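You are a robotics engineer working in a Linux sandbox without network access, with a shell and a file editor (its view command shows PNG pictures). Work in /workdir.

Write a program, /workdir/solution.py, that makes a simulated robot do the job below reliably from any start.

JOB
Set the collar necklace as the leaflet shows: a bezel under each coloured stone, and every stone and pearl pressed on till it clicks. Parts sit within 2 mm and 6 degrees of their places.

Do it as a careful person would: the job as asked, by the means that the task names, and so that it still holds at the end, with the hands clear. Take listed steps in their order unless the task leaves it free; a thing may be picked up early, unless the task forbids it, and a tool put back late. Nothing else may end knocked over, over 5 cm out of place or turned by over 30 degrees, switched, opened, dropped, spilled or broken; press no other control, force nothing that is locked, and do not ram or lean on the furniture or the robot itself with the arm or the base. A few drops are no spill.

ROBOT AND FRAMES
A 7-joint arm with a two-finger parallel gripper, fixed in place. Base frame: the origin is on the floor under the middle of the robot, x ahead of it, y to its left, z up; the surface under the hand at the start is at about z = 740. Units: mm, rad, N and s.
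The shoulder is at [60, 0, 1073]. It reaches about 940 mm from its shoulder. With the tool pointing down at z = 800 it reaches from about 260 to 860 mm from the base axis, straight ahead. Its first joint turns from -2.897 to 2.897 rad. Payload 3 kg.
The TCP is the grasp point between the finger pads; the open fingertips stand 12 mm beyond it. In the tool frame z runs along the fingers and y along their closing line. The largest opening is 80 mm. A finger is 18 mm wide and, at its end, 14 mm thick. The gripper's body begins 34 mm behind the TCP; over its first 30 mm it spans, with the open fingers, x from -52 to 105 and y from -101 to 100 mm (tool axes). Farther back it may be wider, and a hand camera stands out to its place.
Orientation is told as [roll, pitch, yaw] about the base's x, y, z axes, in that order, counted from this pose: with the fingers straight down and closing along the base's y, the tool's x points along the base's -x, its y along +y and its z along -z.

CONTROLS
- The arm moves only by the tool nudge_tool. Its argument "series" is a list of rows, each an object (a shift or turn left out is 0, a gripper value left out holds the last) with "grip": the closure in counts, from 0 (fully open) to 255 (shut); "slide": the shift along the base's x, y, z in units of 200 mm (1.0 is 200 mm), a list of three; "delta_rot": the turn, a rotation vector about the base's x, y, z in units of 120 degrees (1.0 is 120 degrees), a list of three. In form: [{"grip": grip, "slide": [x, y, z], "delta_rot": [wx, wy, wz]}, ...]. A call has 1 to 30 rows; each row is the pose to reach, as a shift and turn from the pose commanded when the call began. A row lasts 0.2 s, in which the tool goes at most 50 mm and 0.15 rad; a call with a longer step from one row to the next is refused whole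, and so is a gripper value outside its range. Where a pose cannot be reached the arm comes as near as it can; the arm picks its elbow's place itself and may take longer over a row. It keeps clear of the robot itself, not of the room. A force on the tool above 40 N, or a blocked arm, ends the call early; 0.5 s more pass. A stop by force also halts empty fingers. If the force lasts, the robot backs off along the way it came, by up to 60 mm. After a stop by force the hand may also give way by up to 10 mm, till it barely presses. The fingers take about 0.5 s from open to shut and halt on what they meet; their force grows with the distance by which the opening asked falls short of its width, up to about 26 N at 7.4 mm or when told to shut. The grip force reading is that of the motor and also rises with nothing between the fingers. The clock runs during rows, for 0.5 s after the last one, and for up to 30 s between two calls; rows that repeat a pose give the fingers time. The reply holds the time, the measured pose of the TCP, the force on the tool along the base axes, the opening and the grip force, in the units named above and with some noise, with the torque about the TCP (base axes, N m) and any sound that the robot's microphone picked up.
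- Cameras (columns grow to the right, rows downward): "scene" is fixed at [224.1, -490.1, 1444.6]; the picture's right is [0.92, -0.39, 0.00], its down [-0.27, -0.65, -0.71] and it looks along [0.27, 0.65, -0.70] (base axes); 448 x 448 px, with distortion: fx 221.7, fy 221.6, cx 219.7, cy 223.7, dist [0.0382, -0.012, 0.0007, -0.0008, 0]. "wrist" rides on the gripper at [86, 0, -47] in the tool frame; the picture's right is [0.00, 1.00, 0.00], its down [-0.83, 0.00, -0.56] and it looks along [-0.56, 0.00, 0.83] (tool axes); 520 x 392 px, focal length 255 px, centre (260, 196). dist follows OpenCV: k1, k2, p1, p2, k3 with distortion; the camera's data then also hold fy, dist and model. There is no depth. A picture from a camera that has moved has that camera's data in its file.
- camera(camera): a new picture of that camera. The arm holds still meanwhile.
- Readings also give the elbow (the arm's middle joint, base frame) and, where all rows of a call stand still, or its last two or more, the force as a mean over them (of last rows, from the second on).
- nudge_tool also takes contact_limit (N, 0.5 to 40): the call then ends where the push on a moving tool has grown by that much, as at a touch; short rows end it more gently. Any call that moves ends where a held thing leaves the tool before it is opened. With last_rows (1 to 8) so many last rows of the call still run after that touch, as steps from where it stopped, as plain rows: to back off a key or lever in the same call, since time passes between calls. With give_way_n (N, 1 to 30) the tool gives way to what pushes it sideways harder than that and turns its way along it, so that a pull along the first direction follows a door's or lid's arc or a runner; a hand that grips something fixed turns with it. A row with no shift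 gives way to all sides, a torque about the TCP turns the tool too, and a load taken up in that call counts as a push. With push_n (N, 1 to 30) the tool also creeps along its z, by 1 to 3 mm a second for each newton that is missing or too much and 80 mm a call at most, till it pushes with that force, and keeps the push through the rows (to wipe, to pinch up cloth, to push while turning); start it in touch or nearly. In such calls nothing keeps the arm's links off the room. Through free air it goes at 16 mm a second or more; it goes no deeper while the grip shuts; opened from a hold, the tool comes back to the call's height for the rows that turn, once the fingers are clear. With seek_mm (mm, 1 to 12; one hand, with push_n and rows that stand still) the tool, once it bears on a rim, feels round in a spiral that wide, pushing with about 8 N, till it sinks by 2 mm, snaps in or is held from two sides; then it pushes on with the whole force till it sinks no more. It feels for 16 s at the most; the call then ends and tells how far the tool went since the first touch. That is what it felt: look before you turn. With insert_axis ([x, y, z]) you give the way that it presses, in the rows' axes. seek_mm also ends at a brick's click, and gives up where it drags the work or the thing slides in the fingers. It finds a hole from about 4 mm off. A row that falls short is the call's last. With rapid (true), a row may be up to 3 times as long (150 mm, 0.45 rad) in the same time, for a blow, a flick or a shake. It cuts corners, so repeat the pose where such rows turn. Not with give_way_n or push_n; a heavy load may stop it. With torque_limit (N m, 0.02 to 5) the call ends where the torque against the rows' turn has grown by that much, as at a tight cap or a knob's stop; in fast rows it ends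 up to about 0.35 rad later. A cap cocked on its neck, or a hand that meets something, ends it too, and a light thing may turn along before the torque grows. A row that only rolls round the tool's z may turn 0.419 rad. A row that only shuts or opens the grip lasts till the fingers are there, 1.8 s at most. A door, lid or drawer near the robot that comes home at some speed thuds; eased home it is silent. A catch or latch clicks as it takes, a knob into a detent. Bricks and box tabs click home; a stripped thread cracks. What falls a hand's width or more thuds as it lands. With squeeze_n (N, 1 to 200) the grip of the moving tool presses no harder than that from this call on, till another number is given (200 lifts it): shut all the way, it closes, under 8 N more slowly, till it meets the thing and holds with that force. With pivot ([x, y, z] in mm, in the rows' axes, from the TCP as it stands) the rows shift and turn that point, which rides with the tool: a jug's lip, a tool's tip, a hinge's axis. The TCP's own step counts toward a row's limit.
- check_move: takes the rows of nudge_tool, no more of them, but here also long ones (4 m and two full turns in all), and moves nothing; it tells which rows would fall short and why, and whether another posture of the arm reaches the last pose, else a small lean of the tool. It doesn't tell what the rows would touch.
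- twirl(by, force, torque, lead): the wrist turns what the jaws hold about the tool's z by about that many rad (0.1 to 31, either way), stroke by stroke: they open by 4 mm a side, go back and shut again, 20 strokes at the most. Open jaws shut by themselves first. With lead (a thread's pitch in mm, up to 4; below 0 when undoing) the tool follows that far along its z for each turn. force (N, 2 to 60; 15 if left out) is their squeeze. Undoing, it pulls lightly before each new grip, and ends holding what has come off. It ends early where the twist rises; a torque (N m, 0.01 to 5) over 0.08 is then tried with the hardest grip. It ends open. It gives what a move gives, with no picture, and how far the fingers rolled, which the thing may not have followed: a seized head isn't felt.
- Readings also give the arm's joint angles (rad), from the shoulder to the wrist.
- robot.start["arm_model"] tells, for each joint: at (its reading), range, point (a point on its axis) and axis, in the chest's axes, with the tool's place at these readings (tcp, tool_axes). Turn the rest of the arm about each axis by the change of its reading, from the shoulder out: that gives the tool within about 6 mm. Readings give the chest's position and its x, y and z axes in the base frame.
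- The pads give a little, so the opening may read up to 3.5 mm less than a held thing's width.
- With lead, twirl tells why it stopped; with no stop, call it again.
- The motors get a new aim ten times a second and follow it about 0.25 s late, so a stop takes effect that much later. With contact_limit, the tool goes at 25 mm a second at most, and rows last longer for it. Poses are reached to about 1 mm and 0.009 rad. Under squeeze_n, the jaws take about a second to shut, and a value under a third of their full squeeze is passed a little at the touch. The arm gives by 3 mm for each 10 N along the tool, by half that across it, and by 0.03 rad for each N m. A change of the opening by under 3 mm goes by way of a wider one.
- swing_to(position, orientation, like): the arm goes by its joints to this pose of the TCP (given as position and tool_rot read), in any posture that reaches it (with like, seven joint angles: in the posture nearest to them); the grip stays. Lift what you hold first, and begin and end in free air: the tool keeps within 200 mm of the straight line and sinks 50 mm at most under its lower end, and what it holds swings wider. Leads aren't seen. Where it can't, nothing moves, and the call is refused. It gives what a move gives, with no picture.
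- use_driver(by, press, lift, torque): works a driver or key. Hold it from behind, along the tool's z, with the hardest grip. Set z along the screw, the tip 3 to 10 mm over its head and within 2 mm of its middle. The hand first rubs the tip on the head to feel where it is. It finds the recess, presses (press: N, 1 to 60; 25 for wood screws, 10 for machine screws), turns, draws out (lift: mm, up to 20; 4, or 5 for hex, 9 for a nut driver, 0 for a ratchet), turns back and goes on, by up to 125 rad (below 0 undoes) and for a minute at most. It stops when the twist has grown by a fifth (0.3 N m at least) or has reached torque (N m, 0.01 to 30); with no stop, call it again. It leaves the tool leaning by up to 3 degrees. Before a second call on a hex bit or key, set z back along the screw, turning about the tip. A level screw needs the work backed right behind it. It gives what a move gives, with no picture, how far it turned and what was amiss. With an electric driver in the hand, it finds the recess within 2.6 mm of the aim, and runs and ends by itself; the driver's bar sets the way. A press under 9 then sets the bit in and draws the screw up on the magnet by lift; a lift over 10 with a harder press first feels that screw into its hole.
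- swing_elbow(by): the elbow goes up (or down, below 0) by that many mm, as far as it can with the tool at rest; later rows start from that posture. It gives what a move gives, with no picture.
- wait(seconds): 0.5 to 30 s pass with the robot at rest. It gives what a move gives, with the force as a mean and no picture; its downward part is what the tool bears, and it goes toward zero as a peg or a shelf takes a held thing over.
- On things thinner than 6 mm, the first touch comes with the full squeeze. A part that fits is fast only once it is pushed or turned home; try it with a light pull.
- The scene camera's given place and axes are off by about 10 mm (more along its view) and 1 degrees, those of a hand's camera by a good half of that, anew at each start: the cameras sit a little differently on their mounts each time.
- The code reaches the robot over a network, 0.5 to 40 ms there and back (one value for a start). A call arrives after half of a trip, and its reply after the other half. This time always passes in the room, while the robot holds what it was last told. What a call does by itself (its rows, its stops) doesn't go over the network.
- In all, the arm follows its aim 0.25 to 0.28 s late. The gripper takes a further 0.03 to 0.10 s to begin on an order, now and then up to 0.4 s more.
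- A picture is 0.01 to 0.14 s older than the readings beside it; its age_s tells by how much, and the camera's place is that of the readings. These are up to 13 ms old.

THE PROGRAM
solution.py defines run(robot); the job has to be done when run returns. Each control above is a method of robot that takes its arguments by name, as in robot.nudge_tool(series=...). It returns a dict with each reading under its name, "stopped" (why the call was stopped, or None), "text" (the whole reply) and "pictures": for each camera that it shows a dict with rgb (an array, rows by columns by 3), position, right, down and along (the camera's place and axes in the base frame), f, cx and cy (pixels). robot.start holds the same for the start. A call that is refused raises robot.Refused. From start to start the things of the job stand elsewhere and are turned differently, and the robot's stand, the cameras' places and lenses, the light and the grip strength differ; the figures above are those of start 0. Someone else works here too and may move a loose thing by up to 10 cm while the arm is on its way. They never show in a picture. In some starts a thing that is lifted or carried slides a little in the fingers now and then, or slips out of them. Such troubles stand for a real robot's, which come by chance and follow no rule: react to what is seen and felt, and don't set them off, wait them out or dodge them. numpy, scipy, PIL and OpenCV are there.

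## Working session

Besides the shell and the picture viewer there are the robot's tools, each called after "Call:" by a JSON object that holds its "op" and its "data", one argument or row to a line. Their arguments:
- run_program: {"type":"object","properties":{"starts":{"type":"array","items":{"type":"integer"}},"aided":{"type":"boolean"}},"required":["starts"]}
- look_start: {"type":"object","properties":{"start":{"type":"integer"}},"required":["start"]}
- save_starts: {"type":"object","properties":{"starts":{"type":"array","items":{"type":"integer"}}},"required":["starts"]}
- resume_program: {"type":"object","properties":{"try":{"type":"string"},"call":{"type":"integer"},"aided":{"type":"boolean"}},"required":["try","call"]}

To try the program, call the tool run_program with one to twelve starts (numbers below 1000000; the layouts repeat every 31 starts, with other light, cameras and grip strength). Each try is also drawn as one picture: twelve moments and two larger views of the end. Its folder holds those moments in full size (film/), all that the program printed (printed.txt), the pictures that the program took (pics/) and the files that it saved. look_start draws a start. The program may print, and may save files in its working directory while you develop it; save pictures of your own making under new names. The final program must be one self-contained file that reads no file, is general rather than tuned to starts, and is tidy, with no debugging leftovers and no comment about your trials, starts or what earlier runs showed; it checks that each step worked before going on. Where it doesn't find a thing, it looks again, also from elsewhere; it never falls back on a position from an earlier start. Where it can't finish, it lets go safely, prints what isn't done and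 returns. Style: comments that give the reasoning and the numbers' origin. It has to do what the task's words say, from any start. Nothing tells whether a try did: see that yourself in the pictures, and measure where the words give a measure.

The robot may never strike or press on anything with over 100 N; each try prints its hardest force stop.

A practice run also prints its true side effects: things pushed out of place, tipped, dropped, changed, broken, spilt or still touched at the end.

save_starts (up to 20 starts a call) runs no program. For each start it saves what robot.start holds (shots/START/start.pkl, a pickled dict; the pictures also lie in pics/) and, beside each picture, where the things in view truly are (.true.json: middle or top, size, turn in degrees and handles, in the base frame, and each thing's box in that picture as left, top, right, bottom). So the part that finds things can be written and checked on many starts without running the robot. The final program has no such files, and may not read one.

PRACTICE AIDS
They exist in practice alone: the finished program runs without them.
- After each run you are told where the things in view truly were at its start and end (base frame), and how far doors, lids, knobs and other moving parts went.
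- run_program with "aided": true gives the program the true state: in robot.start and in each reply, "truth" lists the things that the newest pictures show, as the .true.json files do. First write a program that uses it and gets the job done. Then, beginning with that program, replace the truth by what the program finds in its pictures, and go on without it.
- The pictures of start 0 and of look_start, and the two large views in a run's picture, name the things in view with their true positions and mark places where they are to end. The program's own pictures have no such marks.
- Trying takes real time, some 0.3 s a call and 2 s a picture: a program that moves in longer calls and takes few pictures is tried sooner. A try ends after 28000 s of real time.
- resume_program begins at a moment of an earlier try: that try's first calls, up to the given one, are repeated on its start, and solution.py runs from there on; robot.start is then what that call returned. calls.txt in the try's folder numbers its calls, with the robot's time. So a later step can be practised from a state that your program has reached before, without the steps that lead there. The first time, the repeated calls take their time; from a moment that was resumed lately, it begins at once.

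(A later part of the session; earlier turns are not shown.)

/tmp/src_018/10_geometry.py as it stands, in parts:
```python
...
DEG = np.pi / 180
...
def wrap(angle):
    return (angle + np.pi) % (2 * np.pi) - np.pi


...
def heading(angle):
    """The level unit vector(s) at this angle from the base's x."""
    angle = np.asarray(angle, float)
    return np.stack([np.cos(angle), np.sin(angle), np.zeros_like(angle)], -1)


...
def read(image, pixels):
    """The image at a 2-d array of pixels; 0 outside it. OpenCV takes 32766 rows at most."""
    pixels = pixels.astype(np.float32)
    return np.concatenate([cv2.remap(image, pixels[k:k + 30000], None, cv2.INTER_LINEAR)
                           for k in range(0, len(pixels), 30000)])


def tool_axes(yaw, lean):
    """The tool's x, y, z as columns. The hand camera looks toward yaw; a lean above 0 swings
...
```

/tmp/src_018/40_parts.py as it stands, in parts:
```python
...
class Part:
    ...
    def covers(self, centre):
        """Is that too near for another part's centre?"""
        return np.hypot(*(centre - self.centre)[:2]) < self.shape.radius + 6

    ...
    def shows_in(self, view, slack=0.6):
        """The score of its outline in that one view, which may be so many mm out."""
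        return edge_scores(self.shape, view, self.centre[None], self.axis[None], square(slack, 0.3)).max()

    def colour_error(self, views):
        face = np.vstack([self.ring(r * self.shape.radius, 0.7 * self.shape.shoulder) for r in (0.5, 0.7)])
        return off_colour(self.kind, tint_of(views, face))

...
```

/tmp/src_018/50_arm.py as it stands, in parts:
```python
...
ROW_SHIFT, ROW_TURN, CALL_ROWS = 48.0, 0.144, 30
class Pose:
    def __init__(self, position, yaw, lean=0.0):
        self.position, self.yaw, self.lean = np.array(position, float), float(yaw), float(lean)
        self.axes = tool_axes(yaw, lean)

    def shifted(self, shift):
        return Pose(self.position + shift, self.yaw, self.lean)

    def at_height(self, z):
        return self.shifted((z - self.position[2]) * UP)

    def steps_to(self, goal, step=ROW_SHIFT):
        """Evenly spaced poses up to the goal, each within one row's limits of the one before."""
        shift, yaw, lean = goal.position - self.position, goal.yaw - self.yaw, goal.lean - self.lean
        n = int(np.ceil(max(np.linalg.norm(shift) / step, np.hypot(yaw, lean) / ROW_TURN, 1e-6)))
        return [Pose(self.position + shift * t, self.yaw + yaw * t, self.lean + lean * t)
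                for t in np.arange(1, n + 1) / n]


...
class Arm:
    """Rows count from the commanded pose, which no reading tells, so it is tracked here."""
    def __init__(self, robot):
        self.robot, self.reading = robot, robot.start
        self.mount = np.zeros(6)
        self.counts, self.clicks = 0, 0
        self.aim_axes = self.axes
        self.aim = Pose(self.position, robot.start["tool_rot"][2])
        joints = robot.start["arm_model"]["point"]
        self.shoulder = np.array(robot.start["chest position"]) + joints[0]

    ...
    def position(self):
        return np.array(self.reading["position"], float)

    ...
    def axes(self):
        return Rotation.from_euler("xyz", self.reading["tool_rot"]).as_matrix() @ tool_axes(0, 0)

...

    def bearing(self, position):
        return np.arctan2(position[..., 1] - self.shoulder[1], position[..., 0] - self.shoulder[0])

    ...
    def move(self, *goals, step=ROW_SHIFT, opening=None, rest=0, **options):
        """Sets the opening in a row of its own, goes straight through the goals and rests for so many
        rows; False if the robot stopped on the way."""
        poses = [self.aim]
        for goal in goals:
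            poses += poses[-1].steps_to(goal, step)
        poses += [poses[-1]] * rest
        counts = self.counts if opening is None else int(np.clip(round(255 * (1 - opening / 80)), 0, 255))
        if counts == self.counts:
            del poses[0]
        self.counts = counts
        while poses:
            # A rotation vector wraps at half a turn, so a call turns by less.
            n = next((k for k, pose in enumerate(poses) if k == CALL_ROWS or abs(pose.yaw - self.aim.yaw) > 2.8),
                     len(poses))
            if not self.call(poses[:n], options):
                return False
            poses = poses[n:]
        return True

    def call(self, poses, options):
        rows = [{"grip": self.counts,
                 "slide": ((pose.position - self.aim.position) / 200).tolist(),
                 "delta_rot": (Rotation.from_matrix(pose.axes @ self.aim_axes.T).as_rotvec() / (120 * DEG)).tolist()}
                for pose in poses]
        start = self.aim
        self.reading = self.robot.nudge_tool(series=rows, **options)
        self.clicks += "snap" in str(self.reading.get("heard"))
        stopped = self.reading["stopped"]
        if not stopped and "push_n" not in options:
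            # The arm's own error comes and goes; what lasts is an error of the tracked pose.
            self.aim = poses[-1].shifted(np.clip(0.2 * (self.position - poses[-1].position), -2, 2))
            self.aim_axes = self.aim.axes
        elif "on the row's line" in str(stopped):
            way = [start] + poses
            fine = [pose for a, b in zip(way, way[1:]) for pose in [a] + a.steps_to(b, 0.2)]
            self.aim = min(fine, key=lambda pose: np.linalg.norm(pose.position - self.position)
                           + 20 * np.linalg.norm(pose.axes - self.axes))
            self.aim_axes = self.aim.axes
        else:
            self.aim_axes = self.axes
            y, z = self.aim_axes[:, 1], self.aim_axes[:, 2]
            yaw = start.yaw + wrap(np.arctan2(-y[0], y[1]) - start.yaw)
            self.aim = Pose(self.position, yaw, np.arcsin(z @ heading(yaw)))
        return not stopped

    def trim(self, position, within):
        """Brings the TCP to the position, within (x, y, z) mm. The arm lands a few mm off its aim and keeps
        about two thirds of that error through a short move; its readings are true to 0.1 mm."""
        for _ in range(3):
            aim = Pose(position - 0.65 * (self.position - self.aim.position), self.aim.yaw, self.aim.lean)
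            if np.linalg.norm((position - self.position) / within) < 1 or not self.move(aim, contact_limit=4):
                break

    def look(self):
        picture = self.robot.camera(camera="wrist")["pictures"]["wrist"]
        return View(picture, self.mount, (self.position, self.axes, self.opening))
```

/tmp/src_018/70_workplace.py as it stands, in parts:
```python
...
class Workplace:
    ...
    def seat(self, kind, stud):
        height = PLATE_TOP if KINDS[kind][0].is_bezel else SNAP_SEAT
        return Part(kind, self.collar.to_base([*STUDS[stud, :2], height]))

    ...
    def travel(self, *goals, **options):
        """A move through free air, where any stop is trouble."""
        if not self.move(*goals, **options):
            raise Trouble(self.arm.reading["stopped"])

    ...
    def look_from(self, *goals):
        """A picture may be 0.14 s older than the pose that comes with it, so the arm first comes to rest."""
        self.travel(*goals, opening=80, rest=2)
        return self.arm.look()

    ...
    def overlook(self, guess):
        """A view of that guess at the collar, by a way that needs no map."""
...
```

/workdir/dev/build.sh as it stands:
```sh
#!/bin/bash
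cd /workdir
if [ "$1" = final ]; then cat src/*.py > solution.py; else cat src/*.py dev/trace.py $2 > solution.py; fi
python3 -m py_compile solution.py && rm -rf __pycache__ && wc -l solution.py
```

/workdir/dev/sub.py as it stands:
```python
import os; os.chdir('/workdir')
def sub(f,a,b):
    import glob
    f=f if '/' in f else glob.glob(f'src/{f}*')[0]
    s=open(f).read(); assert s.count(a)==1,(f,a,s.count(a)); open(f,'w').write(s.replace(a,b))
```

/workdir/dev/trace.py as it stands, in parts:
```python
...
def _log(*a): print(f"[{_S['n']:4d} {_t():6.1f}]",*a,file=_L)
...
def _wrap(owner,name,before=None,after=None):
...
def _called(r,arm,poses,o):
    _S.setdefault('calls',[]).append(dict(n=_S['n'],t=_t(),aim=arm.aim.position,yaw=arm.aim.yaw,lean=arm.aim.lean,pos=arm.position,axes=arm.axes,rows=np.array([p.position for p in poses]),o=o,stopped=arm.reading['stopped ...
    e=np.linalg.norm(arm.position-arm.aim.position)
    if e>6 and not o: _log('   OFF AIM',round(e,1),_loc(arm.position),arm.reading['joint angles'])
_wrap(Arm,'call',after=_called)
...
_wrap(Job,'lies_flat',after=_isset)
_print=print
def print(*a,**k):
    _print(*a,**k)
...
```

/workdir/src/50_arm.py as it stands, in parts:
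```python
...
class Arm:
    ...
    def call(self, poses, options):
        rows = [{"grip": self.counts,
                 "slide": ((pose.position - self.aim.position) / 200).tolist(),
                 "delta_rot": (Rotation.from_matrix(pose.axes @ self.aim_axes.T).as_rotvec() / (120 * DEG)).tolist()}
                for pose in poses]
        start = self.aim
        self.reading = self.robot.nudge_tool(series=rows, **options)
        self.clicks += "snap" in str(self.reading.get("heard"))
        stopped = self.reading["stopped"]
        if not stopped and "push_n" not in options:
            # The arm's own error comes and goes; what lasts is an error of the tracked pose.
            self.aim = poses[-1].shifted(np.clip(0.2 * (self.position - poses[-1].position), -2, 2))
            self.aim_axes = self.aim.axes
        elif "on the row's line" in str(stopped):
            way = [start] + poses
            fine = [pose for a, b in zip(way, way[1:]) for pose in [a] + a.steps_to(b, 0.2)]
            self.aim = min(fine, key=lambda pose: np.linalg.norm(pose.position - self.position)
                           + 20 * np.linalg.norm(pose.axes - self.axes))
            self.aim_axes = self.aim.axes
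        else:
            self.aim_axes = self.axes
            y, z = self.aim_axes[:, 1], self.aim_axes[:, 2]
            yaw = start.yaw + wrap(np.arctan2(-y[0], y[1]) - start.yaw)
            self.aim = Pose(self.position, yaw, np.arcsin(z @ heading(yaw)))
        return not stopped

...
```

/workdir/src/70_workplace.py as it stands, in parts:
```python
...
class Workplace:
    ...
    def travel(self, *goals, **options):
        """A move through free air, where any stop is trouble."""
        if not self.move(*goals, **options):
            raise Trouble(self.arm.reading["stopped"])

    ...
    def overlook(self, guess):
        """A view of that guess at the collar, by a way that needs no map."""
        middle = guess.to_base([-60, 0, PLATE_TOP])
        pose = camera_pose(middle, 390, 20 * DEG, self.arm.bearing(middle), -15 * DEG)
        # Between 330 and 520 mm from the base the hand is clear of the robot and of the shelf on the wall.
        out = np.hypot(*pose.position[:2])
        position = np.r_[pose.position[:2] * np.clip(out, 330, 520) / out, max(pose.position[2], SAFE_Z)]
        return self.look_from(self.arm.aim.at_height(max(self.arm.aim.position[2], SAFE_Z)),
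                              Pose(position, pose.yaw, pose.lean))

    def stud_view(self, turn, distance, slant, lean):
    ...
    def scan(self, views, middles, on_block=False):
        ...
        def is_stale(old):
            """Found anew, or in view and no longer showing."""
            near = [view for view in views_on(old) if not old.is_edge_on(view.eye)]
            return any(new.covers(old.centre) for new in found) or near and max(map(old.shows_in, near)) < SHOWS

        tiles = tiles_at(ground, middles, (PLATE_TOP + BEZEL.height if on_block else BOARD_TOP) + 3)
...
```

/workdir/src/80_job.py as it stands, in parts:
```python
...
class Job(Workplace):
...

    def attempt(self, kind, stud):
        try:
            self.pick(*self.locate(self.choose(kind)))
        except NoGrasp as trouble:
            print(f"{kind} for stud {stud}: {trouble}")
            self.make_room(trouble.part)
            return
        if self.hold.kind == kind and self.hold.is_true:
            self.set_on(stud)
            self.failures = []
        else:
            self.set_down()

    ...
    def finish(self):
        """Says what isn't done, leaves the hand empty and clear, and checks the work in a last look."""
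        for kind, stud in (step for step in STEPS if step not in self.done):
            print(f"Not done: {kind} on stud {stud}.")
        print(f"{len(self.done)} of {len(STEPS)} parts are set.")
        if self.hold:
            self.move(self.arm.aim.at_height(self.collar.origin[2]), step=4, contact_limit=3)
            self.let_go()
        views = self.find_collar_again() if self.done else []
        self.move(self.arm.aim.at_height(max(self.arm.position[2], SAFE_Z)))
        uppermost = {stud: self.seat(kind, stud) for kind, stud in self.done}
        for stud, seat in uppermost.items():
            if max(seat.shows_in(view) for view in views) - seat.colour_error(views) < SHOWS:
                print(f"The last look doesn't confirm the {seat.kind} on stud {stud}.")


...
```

View /workdir/view/last104.png

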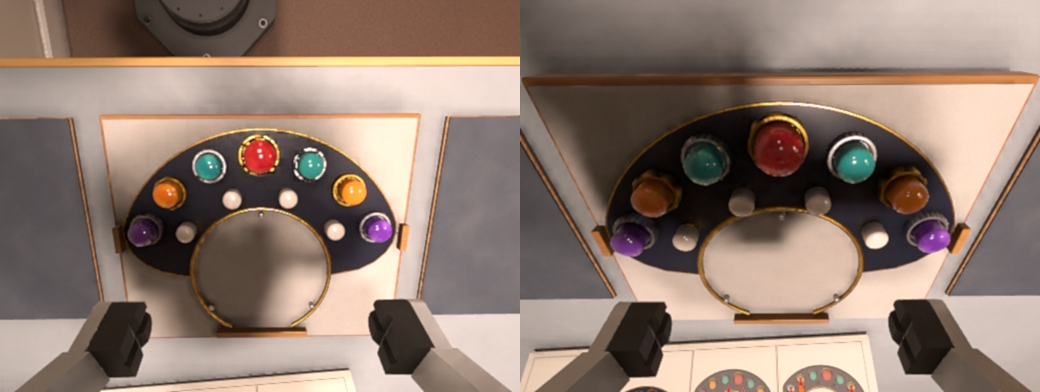

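```bash
cd /workdir; python3 - <<'E'
exec(open('/workdir/dev/sub.py').read())
sub('50','''    def __init__(self, position, yaw, lean=0.0):
        self.position, self.yaw, self.lean = np.array(position, float), float(yaw), float(lean)
        self.axes = tool_axes(yaw, lean)

    def shifted(self, shift):
        return Pose(self.position + shift, self.yaw, self.lean)
''','''    """yaw and lean are those of tool_axes. Only a stop leaves the hand with a roll, about its heading."""

    def __init__(self, position, yaw, lean=0.0, roll=0.0):
        self.position, self.yaw, self.lean = np.array(position, float), float(yaw), float(lean)
        self.angles = np.array([yaw, lean, roll])
        self.axes = Rotation.from_rotvec(roll * heading(yaw)).as_matrix() @ tool_axes(yaw, lean)

    def shifted(self, shift):
        return Pose(self.position + shift, *self.angles)
''')
sub('50','''        shift, yaw, lean = goal.position - self.position, goal.yaw - self.yaw, goal.lean - self.lean
        n = int(np.ceil(max(np.linalg.norm(shift) / step, np.hypot(yaw, lean) / ROW_TURN, 1e-6)))
        return [Pose(self.position + shift * t, self.yaw + yaw * t, self.lean + lean * t)
                for t in np.arange(1, n + 1) / n]
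''','''        shift, turn = goal.position - self.position, goal.angles - self.angles
        n = int(np.ceil(max(np.linalg.norm(shift) / step, np.linalg.norm(turn) / ROW_TURN, 1e-6)))
        return [Pose(self.position + shift * t, *(self.angles + turn * t)) for t in np.arange(1, n + 1) / n]
''')
sub('50','''        self.aim_axes = self.axes
        self.aim = Pose(self.position, robot.start["tool_rot"][2])
''','''        self.aim = self.measured(robot.start["tool_rot"][2])
''')
sub('50','''    def bearing(self, position):''','''    def measured(self, near_yaw):
        """The measured pose, with its yaw counted within half a turn of that one."""
        yaw, roll, pitch = Rotation.from_euler("xyz", self.reading["tool_rot"]).as_euler("ZXY")
        return Pose(self.position, near_yaw + wrap(yaw - near_yaw), -pitch, roll)

    def bearing(self, position):''')
sub('50','''        rows; False if the robot stopped on the way."""''','''        rows; False if the robot stopped or fell short on the way."""''')
s=open('src/50_arm.py').read(); a=s.index('    def call(self'); b=s.index('    def trim(self')
s=s[:a]+'''    def call(self, poses, options):
        rows = [{"grip": self.counts,
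                 "slide": ((pose.position - self.aim.position) / 200).tolist(),
                 "delta_rot": (Rotation.from_matrix(pose.axes @ self.aim.axes.T).as_rotvec() / (120 * DEG)).tolist()}
                for pose in poses]
        self.reading = self.robot.nudge_tool(series=rows, **options)
        self.clicks += "snap" in str(self.reading.get("heard"))
        stopped, error = self.reading["stopped"], self.position - poses[-1].position
        # A row that is out of reach ends the call too, and what was reached becomes the commanded pose.
        arrived = not stopped and "out of reach" not in self.reading["text"] and np.linalg.norm(error) < 20
        if arrived and "push_n" not in options:
            # The arm's own error comes and goes; what lasts is an error of the tracked pose.
            self.aim = poses[-1].shifted(np.clip(0.2 * error, -2, 2))
            return True
        way = [self.aim] + poses
        fine = [pose for a, b in zip(way, way[1:]) for pose in [a] + a.steps_to(b, 0.2 if stopped else 10)]
        nearest = min(fine, key=lambda pose: np.linalg.norm(pose.position - self.position)
                      + 20 * np.linalg.norm(pose.axes - self.axes))
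        self.aim = nearest if "on the row's line" in str(stopped) else self.measured(nearest.yaw)
        return arrived

    def is_twisted(self):
        """Each move leaves the elbow a little farther round. With the third joint past a quarter turn the
        shoulder can flip over, and then the first joint soon meets its limit; likewise the fifth and the wrist."""
        angles = self.reading["joint angles"]
        return abs(angles[2]) > 0.9 or abs(angles[4]) > 1.5

    def untwist(self, pose):
        """Swings to that pose, high over the bench, in the posture with the elbow up and the wrist straight."""
        turn = Rotation.from_matrix(pose.axes @ tool_axes(0, 0).T).as_euler("xyz")
        bearing = float(self.bearing(pose.position))
        try:
            self.reading = self.robot.swing_to(position=pose.position.tolist(), orientation=turn.tolist(),
                                               like=[bearing, 0, 0, 2.2, 0, 1.3, bearing - pose.yaw])
        except self.robot.Refused:
            return
        self.aim = self.measured(pose.yaw) if self.reading["stopped"] else pose

'''+s[b:]
open('src/50_arm.py','w').write(s)
sub('70','''        if not self.move(*goals, **options):
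            raise''','''        if not self.move(*goals, **options) and self.arm.reading["stopped"]:
            raise''')
sub('70','''        """A view of that guess at the collar, by a way that needs no map."""''','''        """A view of that guess at the collar, by a way that needs no map. Up here the arm has room to untwist."""''')
sub('70','''        return self.look_from(self.arm.aim.at_height(max(self.arm.aim.position[2], SAFE_Z)),
                              Pose(position, pose.yaw, pose.lean))
''','''        pose = Pose(position, pose.yaw, pose.lean)
        self.travel(self.arm.aim.at_height(max(self.arm.aim.position[2], SAFE_Z)))
        self.travel(pose)
        if self.arm.position[2] > SAFE_Z - 20:
            self.arm.untwist(pose)
        return self.look_from(pose)
''')
sub('70','''            return any(new.covers(old.centre) for new in found) or near and max(map(old.shows_in, near)) < SHOWS
''','''            # A place from the survey may be 2.4 mm out.
            is_gone = near and max(old.shows_in(view, 2.4) for view in near) < SHOWS
            return is_gone or any(new.covers(old.centre) for new in found)
''')
sub('80','''    def attempt(self, kind, stud):
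''','''    def attempt(self, kind, stud):
        if self.arm.is_twisted():
            self.overlook(self.collar)
''')
sub('80','''            if max(seat.shows_in(view) for view in views) - seat.colour_error(views) < SHOWS:''','''            if max(seat.shows_in(view, 1.5) - seat.colour_error([view]) for view in views) < SHOWS:''')
E
grep -n "aim_axes" src/* dev/*.py; awk 'length>119' src/*.py; sed -n 1,175p src/50_arm.py; cat dev/stress.py
```

```text
dev/mkresume.py:10:    s.bench=fixed_things(Frame(*{C.tolist()}),F[:-1],F[-1]); s.arm.aim=Pose({c['aim'].tolist()},{c['yaw']},{c['lean']}); s.arm.aim_axes=s.arm.aim.axes


# ---------------------------------------------------------------------------------------------
# The arm
# ---------------------------------------------------------------------------------------------

# The hand camera's stated place in the tool's axes, and the angle of its view to the fingers.
CAMERA_AT = np.array([86.0, 0.0, -47.0])
CAMERA_SLANT = 34.2 * DEG
# Just inside the limits of nudge_tool: 50 mm and 0.15 rad a row, 30 rows a call.
ROW_SHIFT, ROW_TURN, CALL_ROWS = 48.0, 0.144, 30


class Pose:
    """yaw and lean are those of tool_axes. Only a stop leaves the hand with a roll, about its heading."""

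    def __init__(self, position, yaw, lean=0.0, roll=0.0):
        self.position, self.yaw, self.lean = np.array(position, float), float(yaw), float(lean)
        self.angles = np.array([yaw, lean, roll])
        self.axes = Rotation.from_rotvec(roll * heading(yaw)).as_matrix() @ tool_axes(yaw, lean)

    def shifted(self, shift):
        return Pose(self.position + shift, *self.angles)

    def at_height(self, z):
        return self.shifted((z - self.position[2]) * UP)

    def steps_to(self, goal, step=ROW_SHIFT):
        """Evenly spaced poses up to the goal, each within one row's limits of the one before."""
        shift, turn = goal.position - self.position, goal.angles - self.angles
        n = int(np.ceil(max(np.linalg.norm(shift) / step, np.linalg.norm(turn) / ROW_TURN, 1e-6)))
        return [Pose(self.position + shift * t, *(self.angles + turn * t)) for t in np.arange(1, n + 1) / n]


def camera_pose(target, distance, slant, yaw, lean=0.0):
    """The pose whose camera sees the target from that distance, along a ray slanting toward yaw."""
    eye = target - distance * tool_axes(yaw, slant)[:, 2]
    return Pose(eye - tool_axes(yaw, lean) @ CAMERA_AT, yaw, lean)


class Arm:
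    """Rows count from the commanded pose, which no reading tells, so it is tracked here."""

    def __init__(self, robot):
        self.robot, self.reading = robot, robot.start
        self.mount = np.zeros(6)
        self.counts, self.clicks = 0, 0
        self.aim = self.measured(robot.start["tool_rot"][2])
        joints = robot.start["arm_model"]["point"]
        self.shoulder = np.array(robot.start["chest position"]) + joints[0]

    @property
    def position(self):
        return np.array(self.reading["position"], float)

    @property
    def axes(self):
        return Rotation.from_euler("xyz", self.reading["tool_rot"]).as_matrix() @ tool_axes(0, 0)

    @property
    def opening(self):
        return self.reading["grip_width"]

    def measured(self, near_yaw):
        """The measured pose, with its yaw counted within half a turn of that one."""
        yaw, roll, pitch = Rotation.from_euler("xyz", self.reading["tool_rot"]).as_euler("ZXY")
        return Pose(self.position, near_yaw + wrap(yaw - near_yaw), -pitch, roll)

    def bearing(self, position):
        return np.arctan2(position[..., 1] - self.shoulder[1], position[..., 0] - self.shoulder[0])

    def stretch(self, position, axes):
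        """From shoulder to wrist. The wrist is 207 mm up the tool and 88 mm across it, toward the
        shoulder; upper arm and forearm together are 719 mm long (all from the arm model)."""
        z = axes[..., 2]
        line = position - 207 * z - self.shoulder
        along = (line * z).sum(-1)
        return np.hypot(along, np.linalg.norm(line - along[..., None] * z, axis=-1) - 88)

    def wrist_allows(self, position, yaw):
        """The last joint allows -2.08 to 3.65 rad from the bearing; a margin is left for the elbow."""
        turn = yaw - self.bearing(position)
        return (turn > -1.85) & (turn < 3.4)

    def reaches(self, position, yaw, lean, stretch=705):
        length = self.stretch(position, tool_axes(yaw, lean))
        return (length < stretch) & (length > 215) & self.wrist_allows(position, yaw)

    def move(self, *goals, step=ROW_SHIFT, opening=None, rest=0, **options):
        """Sets the opening in a row of its own, goes straight through the goals and rests for so many
        rows; False if the robot stopped or fell short on the way."""
        poses = [self.aim]
        for goal in goals:
            poses += poses[-1].steps_to(goal, step)
        poses += [poses[-1]] * rest
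        counts = self.counts if opening is None else int(np.clip(round(255 * (1 - opening / 80)), 0, 255))
        if counts == self.counts:
            del poses[0]
        self.counts = counts
        while poses:
            # A rotation vector wraps at half a turn, so a call turns by less.
            n = next((k for k, pose in enumerate(poses) if k == CALL_ROWS or abs(pose.yaw - self.aim.yaw) > 2.8),
                     len(poses))
            if not self.call(poses[:n], options):
                return False
            poses = poses[n:]
        return True

    def call(self, poses, options):
        rows = [{"grip": self.counts,
                 "slide": ((pose.position - self.aim.position) / 200).tolist(),
                 "delta_rot": (Rotation.from_matrix(pose.axes @ self.aim.axes.T).as_rotvec() / (120 * DEG)).tolist()}
                for pose in poses]
        self.reading = self.robot.nudge_tool(series=rows, **options)
        self.clicks += "snap" in str(self.reading.get("heard"))
        stopped, error = self.reading["stopped"], self.position - poses[-1].position
        # A row that is out of reach ends the call too, and what was reached becomes the commanded pose.
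        arrived = not stopped and "out of reach" not in self.reading["text"] and np.linalg.norm(error) < 20
        if arrived and "push_n" not in options:
            # The arm's own error comes and goes; what lasts is an error of the tracked pose.
            self.aim = poses[-1].shifted(np.clip(0.2 * error, -2, 2))
            return True
        way = [self.aim] + poses
        fine = [pose for a, b in zip(way, way[1:]) for pose in [a] + a.steps_to(b, 0.2 if stopped else 10)]
        nearest = min(fine, key=lambda pose: np.linalg.norm(pose.position - self.position)
                      + 20 * np.linalg.norm(pose.axes - self.axes))
        self.aim = nearest if "on the row's line" in str(stopped) else self.measured(nearest.yaw)
        return arrived

    def is_twisted(self):
        """Each move leaves the elbow a little farther round. With the third joint past a quarter turn the
        shoulder can flip over, and then the first joint soon meets its limit; likewise the fifth and the wrist."""
        angles = self.reading["joint angles"]
        return abs(angles[2]) > 0.9 or abs(angles[4]) > 1.5

    def untwist(self, pose):
        """Swings to that pose, high over the bench, in the posture with the elbow up and the wrist straight."""
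        turn = Rotation.from_matrix(pose.axes @ tool_axes(0, 0).T).as_euler("xyz")
        bearing = float(self.bearing(pose.position))
        try:
            self.reading = self.robot.swing_to(position=pose.position.tolist(), orientation=turn.tolist(),
                                               like=[bearing, 0, 0, 2.2, 0, 1.3, bearing - pose.yaw])
        except self.robot.Refused:
            return
        self.aim = self.measured(pose.yaw) if self.reading["stopped"] else pose

    def trim(self, position, within):
        """Brings the TCP to the position, within (x, y, z) mm. The arm lands a few mm off its aim and keeps
        about two thirds of that error through a short move; its readings are true to 0.1 mm."""
        for _ in range(3):
            aim = Pose(position - 0.65 * (self.position - self.aim.position), self.aim.yaw, self.aim.lean)
            if np.linalg.norm((position - self.position) / within) < 1 or not self.move(aim, contact_limit=4):
                break

    def look(self):
        picture = self.robot.camera(camera="wrist")["pictures"]["wrist"]
        return View(picture, self.mount, (self.position, self.axes, self.opening))

# ---- stress test: drops on purpose ----
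_rng=None; _dropped=set()
def _drop(robot,k,kw):
    global _rng
    if k!='nudge_tool' or len(kw)>1: return None
    names=[f.name for f in traceback.extract_stack()]
    J=_S['job']; rows=kw['series']
    if _rng is None: _rng=np.random.default_rng(int(abs(robot.start['position'][0]*10)))
    if not('set_on' in names and 'go' in names and J.hold) or len(rows)<7: return None
    key=len(J.done)
    if key in _dropped: return None
    _dropped.add(key)
    if _rng.random()>0.6: return None
    P=J.collar.to_local(J.arm.aim.position+200*np.array([r['slide'] for r in rows]))
    last=len(rows)-3
    cand=[i for i in range(2,last+2) if np.abs(P[i,1])<190] or [last]
    i=_rng.choice(cand)
    rs=[dict(r) for r in rows[:i+2]]
    for r in rs[i:]: r['grip']=int(255*(1-min(J.hold.width+10,80)/80))
    robot.nudge_tool(series=rs)
    r=dict(robot.nudge_tool(series=[{'grip':255}])); _S['n']+=1
    r['stopped']='FAKE the held thing left the tool'
    _log('DROP',J.hold.kind,P[i].round())
    return r
TRIES=8
```

```bash
cd /workdir; python3 - <<'E'
exec(open('/workdir/dev/sub.py').read())
sub('50','a.steps_to(b, 0.2 if stopped else 10)]','a.steps_to(b, 0.2)]')
sub('50','''        """Each move leaves the elbow a little farther round. With the third joint past a quarter turn the
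        shoulder can flip over, and then the first joint soon meets its limit; likewise the fifth and the wrist."""''','''        """The elbow strays from move to move. With the third joint near a quarter turn the shoulder can flip
        over, and the first joint then soon meets its limit. The fifth joint tells the same of the wrist."""''')
sub('/workdir/dev/trace.py','''_print=print
''','''_wrap(Arm,'untwist',before=lambda a,p:_S.update(q=a.reading['joint angles']),after=lambda r,a,p:_log('  untwist',_S['q'],'->',a.reading['joint angles'],'err',(a.position-p.position).round(1),a.reading['stopped']))
_print=print
''')
sub('/workdir/dev/trace.py','''    if e>6 and not o:''','''    if 'out of reach' in arm.reading['text']: _log('   SHORT',[l for l in arm.reading['text'].split('\\n') if 'out of reach' in l],arm.reading['joint angles'])
    if e>6 and not o:''')
E
cat > dev/twist.py <<'E'

# ---- stress test: flips the shoulder on purpose, and hides that for one attempt ----
_att=Job.attempt; _tw=Arm.is_twisted
def _attempt(s,k,n):
    _S['k']=_S.get('k',0)+1
    if _S['k']%4==2:
        s.overlook(s.collar); a=s.arm; p=a.aim; b=float(a.bearing(p.position)); sg=1 if b>-0.2 else -1
        a.reading=a.robot.swing_to(position=p.position.tolist(),orientation=Rotation.from_matrix(p.axes@tool_axes(0,0).T).as_euler('xyz').tolist(),like=[b+1.7*sg,-0.7,-1.5*sg,2.2,-0.6*sg,1.4,0.5*sg])
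        _log('FLIP',a.reading['joint angles']); Arm.is_twisted=lambda a:False
    try: return _att(s,k,n)
    finally: Arm.is_twisted=_tw
Job.attempt=_attempt
E
dev/build.sh x dev/twist.py
```

```text
1847 solution.py
```

Call:
{"op": "run_program", "data": {
  "starts": [101,93,104],
  "aided": true
}}

```text
start 101: the program ran to its end; ended at 766 s after 486 calls; force stops 0; side effects: none; picture: runs/021_start101/film.png
truly, at the start (base frame, mm): bezel middle [638.0, -59.0, 750.0], turned -55.0 degrees; bezel middle [721.0, -64.0, 750.0], turned 113.0 degrees; bezel middle [711.0, 378.0, 748.0], turned 162.0 degrees; large bezel middle [709.0, -267.0, 747.0], turned 77.0 degrees; bezel middle [682.0, -320.0, 744.0], turned 173.0 degrees; bezel middle [775.0, 422.0, 744.0], turned -46.0 degrees; bezel middle [532.0, -204.0, 750.0], turned 163.0 degrees; snap stone middle [467.0, 391.0, 749.0], turned -81.0 degrees; snap stone middle [687.0, 492.0, 755.0], turned -21.0 degrees; snap stone middle [547.0, 449.0, 755.0], turned -113.0 degrees; large snap stone middle [558.0, -319.0, 749.0], turned 63.0 degrees; snap stone middle [649.0, -128.0, 755.0], turned 93.0 degrees; snap stone middle [727.0, 540.0, 749.0], turned -164.0 degrees; snap stone middle [481.0, -125.0, 749.0], turned -96.0 degrees; snap pearl middle [478.0, -75.0, 747.0], turned 36.0 degrees; snap pearl middle [567.0, 332.0, 753.0], turned -32.0 degrees
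truly, at the end (base frame, mm): bezel middle [593.0, 13.0, 770.0], turned -63.0 degrees; bezel middle [559.0, 37.0, 770.0], turned 112.0 degrees; bezel middle [591.0, 215.0, 770.0], turned -158.0 degrees; large bezel middle [528.0, 114.0, 770.0], turned 90.0 degrees; bezel middle [535.0, 154.0, 770.0], turned 113.0 degrees; bezel middle [558.0, 190.0, 770.0], turned -45.0 degrees; bezel middle [537.0, 73.0, 770.0], turned -117.0 degrees; snap stone middle [593.0, 13.0, 778.0], turned -100.0 degrees; snap stone middle [559.0, 37.0, 778.0], turned -30.0 degrees; snap stone middle [535.0, 155.0, 778.0], turned -81.0 degrees; large snap stone middle [528.0, 114.0, 779.0], turned 64.0 degrees; snap stone middle [536.0, 73.0, 778.0], turned 53.0 degrees; snap stone middle [557.0, 190.0, 778.0], turned -154.0 degrees; snap stone middle [591.0, 215.0, 778.0], turned -96.0 degrees; snap pearl middle [564.0, 91.0, 776.0], turned 36.0 degrees; snap pearl middle [593.0, 50.0, 776.0], turned 7.0 degrees
silver bezel for stud 0: the silver bezel is not where it was seen
18 of 18 parts are set.
wall 1293 sim 766.4

start 93: the simulator could not run this start; take another

start 104: the program did not end by itself; ended at 288 s after 250 calls; force stops 0; side effects: collar bezel is still touched; picture: runs/021_start104/film.png
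truly, at the start (base frame, mm): bezel middle [693.0, -6.0, 744.0], turned -67.0 degrees; bezel middle [619.0, -75.0, 750.0], turned -85.0 degrees; bezel middle [476.0, 469.0, 750.0], turned -5.0 degrees; large bezel middle [445.0, -11.0, 749.0], turned -129.0 degrees; bezel middle [606.0, -202.0, 750.0], turned -95.0 degrees; bezel middle [541.0, 496.0, 750.0], turned 71.0 degrees; bezel middle [724.0, -267.0, 744.0], turned -126.0 degrees; snap stone middle [594.0, 543.0, 755.0], turned -41.0 degrees; snap stone middle [431.0, 489.0, 749.0], turned 157.0 degrees; snap stone middle [684.0, 483.0, 749.0], turned -1.0 degrees; large snap stone middle [676.0, -183.0, 749.0], turned 128.0 degrees; snap stone middle [544.0, -259.0, 749.0], turned -24.0 degrees; snap stone middle [511.0, 592.0, 749.0], turned -1.0 degrees; snap stone middle [400.0, -83.0, 749.0], turned -128.0 degrees; snap pearl middle [544.0, -51.0, 753.0], turned -81.0 degrees; snap pearl middle [454.0, 598.0, 747.0], turned 50.0 degrees
truly, at the end (base frame, mm): bezel middle [515.0, 329.0, 804.0], turned -127.0 degrees; large bezel middle [478.0, 165.0, 770.0], turned -148.0 degrees; bezel middle [508.0, 242.0, 770.0], turned 71.0 degrees; bezel middle [724.0, -267.0, 744.0], turned -126.0 degrees; snap stone middle [594.0, 543.0, 755.0], turned -41.0 degrees; snap stone middle [431.0, 489.0, 749.0], turned 157.0 degrees; snap stone middle [684.0, 483.0, 749.0], turned -1.0 degrees; snap stone middle [544.0, -259.0, 749.0], turned -24.0 degrees; snap stone middle [511.0, 592.0, 749.0], turned -1.0 degrees; snap pearl middle [454.0, 598.0, 747.0], turned 50.0 degrees; snap pearl middle [411.0, 304.0, 747.0], turned -141.0 degrees; bead board middle [550.0, 440.0, 743.0], turned -90.0 degrees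; collar necklace middle [553.0, 165.0, 769.0], turned -90.0 degrees; setting block middle [555.0, 165.0, 756.0], turned -90.0 degrees; leaflet middle [841.0, 67.0, 873.0], turned -85.0 degrees; bead board middle [550.0, -110.0, 743.0], turned -90.0 degrees
here is no way to set it down
silver bezel for stud 4: there is no way to set it down
silver bezel for stud 4: there is no way to set it down
silver bezel for stud 4: there is no way to set it down
silver bezel for stud 4: there is no way to set it down
silver bezel for stud 4: there is no way to set it down
silver bezel for stud 4: there is no way to set it down
silver bezel for stud 4: there is no way to set it down
silver bezel for stud 4: there is no way to set it down
silver bezel for stud 4: there is no way to set it down
silver bezel for stud 4: there is no way to set it down
silver bezel for stud 4: there is no way to set it down
silver bezel for stud 4: there is no way to set it down
silver bezel for stud 6: there is no way to set it down
silver bezel for stud 6: there is no way to set it down
silver bezel for stud 6: there is no way to set it down
silver bezel for stud 6: there is no way to set it down
silver bezel for stud 6: there is no way to set it down
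silver bezel for stud 6: there is no way to set it down
silver bezel for stud 6: there is no way to set it down
silver bezel for stud 6: there is no way to set it down
silver bezel for stud 6: there is no way to set it down
silver bezel for stud 6: there is no way to set it down
silver bezel for stud 6: there is no way to set it down
silver bezel for stud 6: there is no way to set it down
silver bezel for stud 6: there is no way to set it down
silver bezel for stud 6: there is no way to set it down
silver bezel for stud 6: there is no way to set it down
silver bezel for stud 6: there is no way to set it down
red stone for stud 3: there is no way to set it down
red stone for stud 3: there is no way to set it down
red stone for stud 3: there is no way to set it down
red stone for stud 3: there is no way to set it down
red stone for stud 3: there is no way to set it down
red stone for stud 3: there is no way to set it down
red stone for stud 3: there is no way to set it down
red stone for stud 3: there is no way to set it down
red stone for stud 3: there is no way to set it down
red stone for stud 3: there is no way to set it down
red stone for stud 3: there is no way to set it down
red stone for stud 3: there is no way to set it down
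red stone for stud 3: there is no way to set it down
red stone for stud 3: there is no way to set it down
red stone for stud 3: there is no way to set it down
red stone for stud 3: there is no way to set it down
teal stone for stud 2: there is no way to set it down
```

```bash
cd /workdir; ls runs/021_*; grep -h "FLIP\|untwist\|SHORT\|OFF AIM\|!!\|survey" runs/021_start101/log.txt | cut -c1-260 | head -50; echo; n=$(grep -n "no way" runs/021_start104/log.txt | head -1 | cut -d: -f1); sed -n "$((n-26)),$((n+12))p" runs/021_start104/log.txt | cut -c1-260; tail -3 runs/021_start104/log.txt; tail -3 runs/021_start104/calls.txt; free -m; nproc
```

```text
runs/021_start101:
calls.txt
film
film.png
log.txt
pics
printed.txt
solution.py
views.pkl

runs/021_start104:
calls.txt
film
film.png
log.txt
pics
printed.txt
solution.py

runs/021_start93:
log.txt
pics
printed.txt
solution.py
[   3    5.5]   untwist [1.196, -0.157, -0.937, 2.15, -0.113, 1.353, 0.096] -> [0.211, -0.094, 0.009, 2.154, 0.003, 1.346, -0.003] err [ 0.2 -0.6  0.4] None
[  37   41.2] survey 18 cpu 14
[  58   81.8]   untwist [-0.412, -0.115, 0.611, 2.15, 0.059, 1.349, -0.045] -> [0.168, -0.093, 0.049, 2.152, 0.003, 1.347, -0.003] err [0.3 0.1 0. ] None
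[  61   86.5] FLIP [1.737, -0.6, -1.328, 2.128, -0.504, 1.48, 0.442]
[  84  113.8]   untwist [1.721, -0.581, -1.323, 2.133, -0.492, 1.468, 0.426] -> [0.239, -0.096, -0.023, 2.157, -0.003, 1.34, 0.003] err [ 0.3 -0.3  0.2] None
[ 119  160.1] !! silver bezel for stud 0: the silver bezel is not where it was seen
[ 123  164.4]    SHORT ['out of reach, approached as far as the arm can: row 3 (row 3: the arm is stretched; short by 19.0 mm and 0.0 rad)'] [0.48, 1.101, -0.009, 0.443, 0.127, 1.724, 0.744]
[ 125  168.1]   untwist [0.194, -0.11, 0.021, 2.166, 0.0, 1.342, 0.002] -> [0.194, -0.096, 0.023, 2.155, -0.002, 1.34, 0.005] err [0.4 0.1 0. ] None
[ 128  172.4] FLIP [1.737, -0.602, -1.332, 2.128, -0.504, 1.48, 0.44]
[ 147  198.1]   untwist [1.763, -0.649, -1.339, 2.115, -0.541, 1.504, 0.466] -> [0.22, -0.094, -0.003, 2.157, -0.005, 1.342, 0.007] err [-0.3  0.1 -0.5] None
[ 199  264.7]   untwist [0.337, -0.096, -0.124, 2.15, -0.009, 1.347, 0.005] -> [0.339, -0.096, -0.12, 2.155, -0.009, 1.344, 0.009] err [-0.1 -0.4  0.5] None
[ 202  269.2] FLIP [1.735, -0.602, -1.33, 2.128, -0.504, 1.478, 0.438]
[ 244  325.9]   untwist [2.107, 0.264, -1.965, 2.147, 0.216, 1.37, -0.192] -> [0.246, -0.093, -0.03, 2.15, -0.002, 1.349, 0.002] err [ 0.  -0.   0.3] None
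[ 289  391.7]   untwist [0.209, -0.094, 0.002, 2.152, 0.003, 1.346, -0.005] -> [0.211, -0.091, 0.003, 2.152, 0.003, 1.347, -0.003] err [ 0.1 -0.2  0. ] None
[ 292  397.4] FLIP [1.735, -0.602, -1.332, 2.128, -0.501, 1.478, 0.435]
[ 313  434.6]   untwist [2.005, 0.347, -1.894, 2.145, 0.291, 1.389, -0.258] -> [0.237, -0.093, -0.021, 2.152, 0.0, 1.349, 0.0] err [ 0.4  0.4 -0.2] None
[ 369  592.2]   untwist [0.157, -0.106, 0.052, 2.176, -0.002, 1.33, -0.005] -> [0.159, -0.094, 0.054, 2.155, 0.005, 1.344, -0.005] err [-0.2 -0.1 -0.3] None
[ 372  597.8] FLIP [1.733, -0.602, -1.328, 2.129, -0.504, 1.478, 0.44]
[ 395  631.6]   untwist [1.826, -0.813, -1.33, 2.103, -0.663, 1.583, 0.574] -> [0.255, -0.094, -0.037, 2.155, -0.007, 1.342, 0.005] err [-0.  -0.2 -0.4] None
[ 455  715.5]   untwist [0.15, -0.099, 0.061, 2.154, 0.01, 1.351, -0.005] -> [0.15, -0.091, 0.061, 2.15, 0.009, 1.349, -0.003] err [ 0.6 -0.1  0.3] None
[ 458  720.9] FLIP [1.738, -0.602, -1.335, 2.124, -0.503, 1.485, 0.442]
[ 476  748.7] !! 18 of 18 parts are set.
[ 479  757.0]   untwist [2.135, 0.26, -1.993, 2.154, 0.216, 1.361, -0.19] -> [0.244, -0.094, -0.03, 2.154, -0.002, 1.347, 0.003] err [-0.2 -0.2  0.2] None

[ 126  168.4]   study silver bezel [15.6, -365.2, 9.9] tilt 2 sc 1.04 TRUE bezel d=[-0.9, -0.5, 0.2] tilt=0 z=[746.0, 753.0] 2
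[ 126  168.4]   grasp  ('[15.6, -365.2, 20.4] yaw 0 lean -0', 8.0)
[ 128  170.1]    call {'contact_limit': 4} pos [15.3, -363.9, 19.9] F [-0.9, -0.2, -0.2] w 35.2 0.0 heard None | None
[ 129  171.2]    call {'contact_limit': 4} pos [15.2, -365.7, 21.0] F [0.3, -0.2, 0.7] w 35.2 0.1 heard None | None
[ 130  173.3]   holds 26.6 off [-0.5, 0.0, 11.0] axis [0.0, -0.03, -1.0] true=True
[ 131  176.4]   over TRUE bezel d=[-0.0, -0.9, -0.6] tilt=0 z=[793.0, 800.0]
[ 132  176.4]   collar 0.43 [-1.2  2. ] 0.0
[ 133  176.4]    call {'contact_limit': 4} pos [-104.2, -40.6, 52.1] F [-0.8, -0.4, -0.1] w 26.6 44.9 heard None | None
[ 134  177.9]    call {'contact_limit': 4} pos [-103.6, -41.5, 51.8] F [-0.9, -0.4, -0.4] w 26.6 45.2 heard None | None
[ 135  178.6]    call {'contact_limit': 4} pos [-103.7, -41.4, 51.8] F [-0.2, -0.1, 0.1] w 26.6 45.1 heard None | None
[ 136  179.3]    call {'contact_limit': 9} pos [-105.0, -41.5, 41.1] F [-0.7, 0.1, 0.8] w 26.6 45.2 heard None | None
[ 136  181.8]   pressed True off [-1.0, -0.1, 0.2] [-104.2, -41.5, 40.1] yaw 80 lean -0 TRUE bezel d=[-1.2, -0.8, 0.6] tilt=0 z=[766.0, 774.0]
[ 139  183.9]   flat True [-1.2, 0.0, 0.7] silver bezel [-105.1, -40.9, 30.2] tilt 3 sc 0.78 TRUE bezel d=[0.0, -0.8, -0.1] tilt=0 z=[766.0, 774.0]
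[ 142  189.3]   untwist [-0.168, -0.19, 0.482, 2.236, 0.08, 1.339, -0.07] -> [0.332, -0.169, 0.007, 2.239, 0.002, 1.335, 0.002] err [-0.1  0.1 -0.2] None
[ 145  194.1] FLIP [1.908, -0.949, -1.253, 2.176, -0.73, 1.655, 0.661]
[ 145  194.1] == silver bezel 4
[ 147  196.7]   inspect [102.4, -172.7, 3.7] 150 1 cpu 0.3 [('silver bezel', 0.94, 1)]
[ 147  196.7]   grasp  ('[102.8, -171.9, 14.3] yaw 0 lean 1', 8.0)
[ 149  198.6]   study silver bezel [103.0, -171.9, 4.0] tilt 2 sc 0.86 TRUE bezel d=[-0.1, 0.2, 0.1] tilt=0 z=[740.0, 747.0] 2
[ 149  198.6]   grasp  ('[102.6, -171.9, 14.5] yaw 0 lean 2', 8.0)
[ 151  200.4]    call {'contact_limit': 4} pos [102.9, -172.5, 14.8] F [-0.4, 0.3, -0.8] w 35.3 0.1 heard None | None
[ 152  202.7]   holds 25.9 off [0.4, 0.0, 10.7] axis [-0.0, 0.02, -1.0] true=True
[ 153  205.6]    SHORT ['out of reach, approached as far as the arm can: row 11 (row 11: joint 1, 7 at its end (1 is at the shoulder); short by 29.0 mm and 0.122 rad)'] [2.854, -0.424, -2.538, 2.41, -0.572, 0.443, 2.07]
[ 153  205.6] !! silver bezel for stud 4: the arm doesn't get to the stud
[ 154  206.5]   set down [-91.2, 203.7, 20.4] yaw -63 lean 0
[ 155  207.4]    SHORT ['out of reach, approached as far as the arm can: row 1 (row 1: joint 1, 7 at its end (1 is at the shoulder); short by 25.0 mm and 0.017 rad)'] [2.861, -0.436, -2.503, 2.389, -0.567, 0.468, 2.072]
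[ 155  207.4] !! silver bezel for stud 4: there is no way to set it down
[ 156  208.2]   set down [-91.2, 203.7, 20.4] yaw -61 lean 0
[ 157  209.2]    SHORT ['out of reach, approached as far as the arm can: row 1 (row 1: joint 1, 7 at its end (1 is at the shoulder); short by 32.0 mm and 0.035 rad)'] [2.869, -0.442, -2.491, 2.377, -0.569, 0.48, 2.072]
[ 157  209.2] !! silver bezel for stud 4: there is no way to set it down
[ 158  210.0]   set down [-91.2, 203.7, 20.4] yaw -60 lean 0
[ 159  210.9]    SHORT ['out of reach, approached as far as the arm can: row 1 (row 1: joint 1, 7 at its end (1 is at the shoulder); short by 32.0 mm and 0.035 rad)'] [2.873, -0.454, -2.48, 2.363, -0.564, 0.489, 2.07]
[ 159  210.9] !! silver bezel for stud 4: there is no way to set it down
[ 160  211.8]   set down [-91.2, 203.7, 20.4] yaw -60 lean 0
[ 161  212.7]    SHORT ['out of reach, approached as far as the arm can: row 1 (row 1: joint 1, 7 at its end (1 is at the shoulder); short by 30.0 mm and 0.035 rad)'] [2.875, -0.464, -2.468, 2.353, -0.562, 0.497, 2.059]
[ 161  212.7] !! silver bezel for stud 4: there is no way to set it down
[ 162  213.5]   set down [-91.2, 203.7, 20.4] yaw -59 lean 0
[ 163  214.4]    SHORT ['out of reach, approached as far as the arm can: row 1 (row 1: joint 1, 7 at its end (1 is at the shoulder); short by 26.0 mm and 0.035 rad)'] [2.876, -0.487, -2.452, 2.33, -0.571, 0.511, 2.059]
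[ 163  214.4] !! silver bezel for stud 4: there is no way to set it down
[ 248  286.5]   set down [-76.2, 203.7, 20.4] yaw -58 lean 0
[ 249  287.4]    SHORT ['out of reach, approached as far as the arm can: row 1 (row 1: joint 1, 7 at its end (1 is at the shoulder); short by 29.0 mm and 0.052 rad)'] [2.864, -0.726, -2.281, 2.11, -0.717, 0.686, 2.07]
[ 249  287.4] !! teal stone for stud 2: there is no way to set it down
248 286.5 s nudge_tool
249 287.4 s nudge_tool
250 288.1 s nudge_tool
               total        used        free      shared  buff/cache   available
Mem:            3984         253        3797          13         115        3731
Swap:              0           0           0
2
```

```bash
cd /workdir; ls -l --time-style=full-iso runs/021_*/ | cut -c24-; tail -5 runs/021_start93/log.txt | cut -c1-250; cat runs/021_start93/printed.txt | tail -5; ls runs/021_start93/pics | tail -3; tail -3 runs/021_start104/printed.txt; uptime; dmesg 2>/dev/null | tail -5; df -h /workdir | tail -1; ps aux --sort=-rss | head -5 | cut -c1-150; sed -n 118,126p runs/021_start101/log.txt | cut -c1-200;  grep -n -B8 -A8 "not where" runs/021_start101/log.txt | cut -c1-220
```

```text
t    10552 1970-01-01 00:00:00.000000000 +0000 calls.txt
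t     4096 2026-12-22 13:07:29.696082798 +0000 film
t  1153346 1970-01-01 00:00:00.000000000 +0000 film.png
t    40871 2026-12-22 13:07:08.720082149 +0000 log.txt
t    12288 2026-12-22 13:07:08.320082137 +0000 pics
t      111 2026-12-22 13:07:09.888082186 +0000 printed.txt
t    98980 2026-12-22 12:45:35.997948038 +0000 solution.py
t 25546230 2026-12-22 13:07:09.884082185 +0000 views.pkl



t    5388 1970-01-01 00:00:00.000000000 +0000 calls.txt
t    4096 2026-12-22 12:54:59.612059606 +0000 film
t 1054741 1970-01-01 00:00:00.000000000 +0000 film.png
t   29714 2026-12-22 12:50:33.544051380 +0000 log.txt
t    4096 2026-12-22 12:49:00.833382589 +0000 pics
t    2695 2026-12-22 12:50:33.544051380 +0000 printed.txt
t   98980 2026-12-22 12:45:34.417042337 +0000 solution.py



t 44198 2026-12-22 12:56:38.024062649 +0000 log.txt
t  4096 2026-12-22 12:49:11.736088201 +0000 pics
t  4793 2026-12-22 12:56:38.024062649 +0000 printed.txt
t 98980 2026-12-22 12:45:36.435719472 +0000 solution.py
[ 328  380.5]    SHORT ['out of reach, approached as far as the arm can: row 1 (row 1: joint 1, 7 at its end (1 is at the shoulder); short by 35.0 mm and 0.052 rad)'] [2.861, -1.349, -1.794, 2.206, -1.384, 1.18, 2.066]
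[ 328  380.5] !! orange stone for stud 5: there is no way to set it down
[ 329  381.5]   set down [-46.3, 204.1, 20.8] yaw -58 lean 0
[ 330  382.7]    SHORT ['out of reach, approached as far as the arm can: row 1 (row 1: joint 1, 7 at its end (1 is at the shoulder); short by 37.0 mm and 0.052 rad)'] [2.861, -1.367, -1.787, 2.203, -1.395, 1.196, 2.07]
[ 330  382.7] !! orange stone for stud 5: there is no way to set it down
orange stone for stud 5: there is no way to set it down
orange stone for stud 5: there is no way to set it down
orange stone for stud 5: there is no way to set it down
orange stone for stud 5: there is no way to set it down
orange stone for stud 5: there is no way to set it down
173_wrist.png
175_wrist.json
175_wrist.png
red stone for stud 3: there is no way to set it down
red stone for stud 3: there is no way to set it down
teal stone for stud 2: there is no way to set it down
 13:12:14 up  1:02,  0 users,  load average: 0.07, 1.06, 2.25
/dev/vda        252G  3.2G   78G   4% /
USER       PID %CPU %MEM    VSZ   RSS TTY      STAT START   TIME COMMAND
root         1  0.9  0.3  65464 13360 ?        S<Ll 12:09   0:35 /process_api --firecracker-init --addr 0.0.0.0:2024 --max-ws-buffer-size 32768 --bloc
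agent     8093  0.0  0.1   7112  4216 ?        R    13:12   0:00 ps aux --sort=-rss
agent     8095  0.0  0.0   7696  3380 ?        S    13:12   0:00 cut -c1-150
[ 153  204.2]   grasp  ('[-108.2, -318.7, 20.5] yaw -0 lean -0', 8.0)
[ 155  205.9]    call {'contact_limit': 4} pos [-107.6, -318.6, 19.9] F [-0.5, 0.2, 0.4] w 35.2 0.0 heard None | None
[ 156  208.1]   holds 26.9 off [0.6, -0.0, 10.0] axis [0.0, -0.04, -1.0] true=True
[ 157  211.4]   over TRUE bezel d=[0.2, -0.1, -0.5] tilt=0 z=[792.0, 800.0]
[ 158  211.4]   collar 0.44 [0.2 0.8] 0.0
[ 159  211.4]    call {'contact_limit': 4} pos [-102.5, -40.0, 49.5] F [0.5, -0.3, 0.6] w 26.9 30.1 heard None | None
[ 160  212.8]    call {'contact_limit': 4} pos [-104.4, -40.9, 50.8] F [-0.6, -0.3, -0.2] w 26.9 30.3 heard None | None
[ 161  213.6]    call {'contact_limit': 4} pos [-105.1, -39.9, 51.8] F [-0.3, -0.6, -0.5] w 26.9 30.2 heard None | None
[ 162  214.3]    call {'contact_limit': 4} pos [-102.7, -40.0, 51.9] F [0.8, 0.0, 0.8] w 26.9 30.0 heard None | None
85-[ 111  149.8]    call {'contact_limit': 4} pos [-81.6, 75.7, 51.6] F [0.3, 0.7, -0.2] w 26.6 30.1 heard None | None
86-[ 112  150.6]    call {'contact_limit': 4} pos [-81.1, 76.2, 50.6] F [0.5, 0.1, 1.3] w 26.6 30.3 heard None | None
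87-[ 113  151.3]    call {'contact_limit': 4} pos [-81.7, 77.3, 52.0] F [0.7, -0.2, -0.5] w 26.6 29.6 heard None | None
88-[ 114  152.0]    call {'contact_limit': 9} pos [-81.5, 76.3, 40.8] F [-1.9, 0.5, 5.0] w 26.6 29.8 heard None | None
89-[ 114  154.6]   pressed True off [0.1, 0.2, 0.4] [-81.6, 76.3, 39.9] yaw 0 lean 0 TRUE bezel d=[-0.3, -0.2, 0.6] tilt=1 z=[766.0, 774.0]
90-[ 117  157.3]   flat True [0.1, -0.6, 0.4] gold bezel [-81.6, 75.6, 29.8] tilt 2 sc 0.81 TRUE bezel d=[-0.4, 0.4, 0.2] tilt=0 z=[766.0, 774.0]
91-[ 117  157.3] == silver bezel 0
92-[ 119  160.1]   inspect [72.5, 263.5, 8.5] 150 1 cpu 0.4 [('silver bezel', 0.79, 5)]
93:[ 119  160.1] !! silver bezel for stud 0: the silver bezel is not where it was seen
94-[ 122  162.4]   inspect [72.5, 263.5, 0.0] 250 1 cpu 0.7 [('orange stone', 0.78, 1), ('pearl', 0.83, 2), ('silver bezel', 0.33, 3)]
95-[ 123  164.4]    SHORT ['out of reach, approached as far as the arm can: row 3 (row 3: the arm is stretched; short by 19.0 mm and 0.0 rad)'] [0.48, 1.101, -0.009, 0.443, 0.127, 1.724, 0.744]
96-[ 125  168.1]   untwist [0.194, -0.11, 0.021, 2.166, 0.0, 1.342, 0.002] -> [0.194, -0.096, 0.023, 2.155, -0.002, 1.34, 0.005] err [0.4 0.1 0. ] None
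97-[ 128  172.4] FLIP [1.737, -0.602, -1.332, 2.128, -0.504, 1.48, 0.44]
98-[ 128  172.4] == silver bezel 0
99-[ 130  174.8]   inspect [-2.6, -173.7, 10.1] 150 1 cpu 0.4 [('silver bezel', 1.19, 2)]
100-[ 130  174.8]   grasp  ('[-2.5, -173.8, 20.6] yaw -45 lean 2', 8.0)
101-[ 132  177.5]   study silver bezel [-2.2, -174.2, 9.8] tilt 1 sc 1.04 TRUE bezel d=[-0.7, 0.9, 0.3] tilt=0 z=[746.0, 753.0] 2
```

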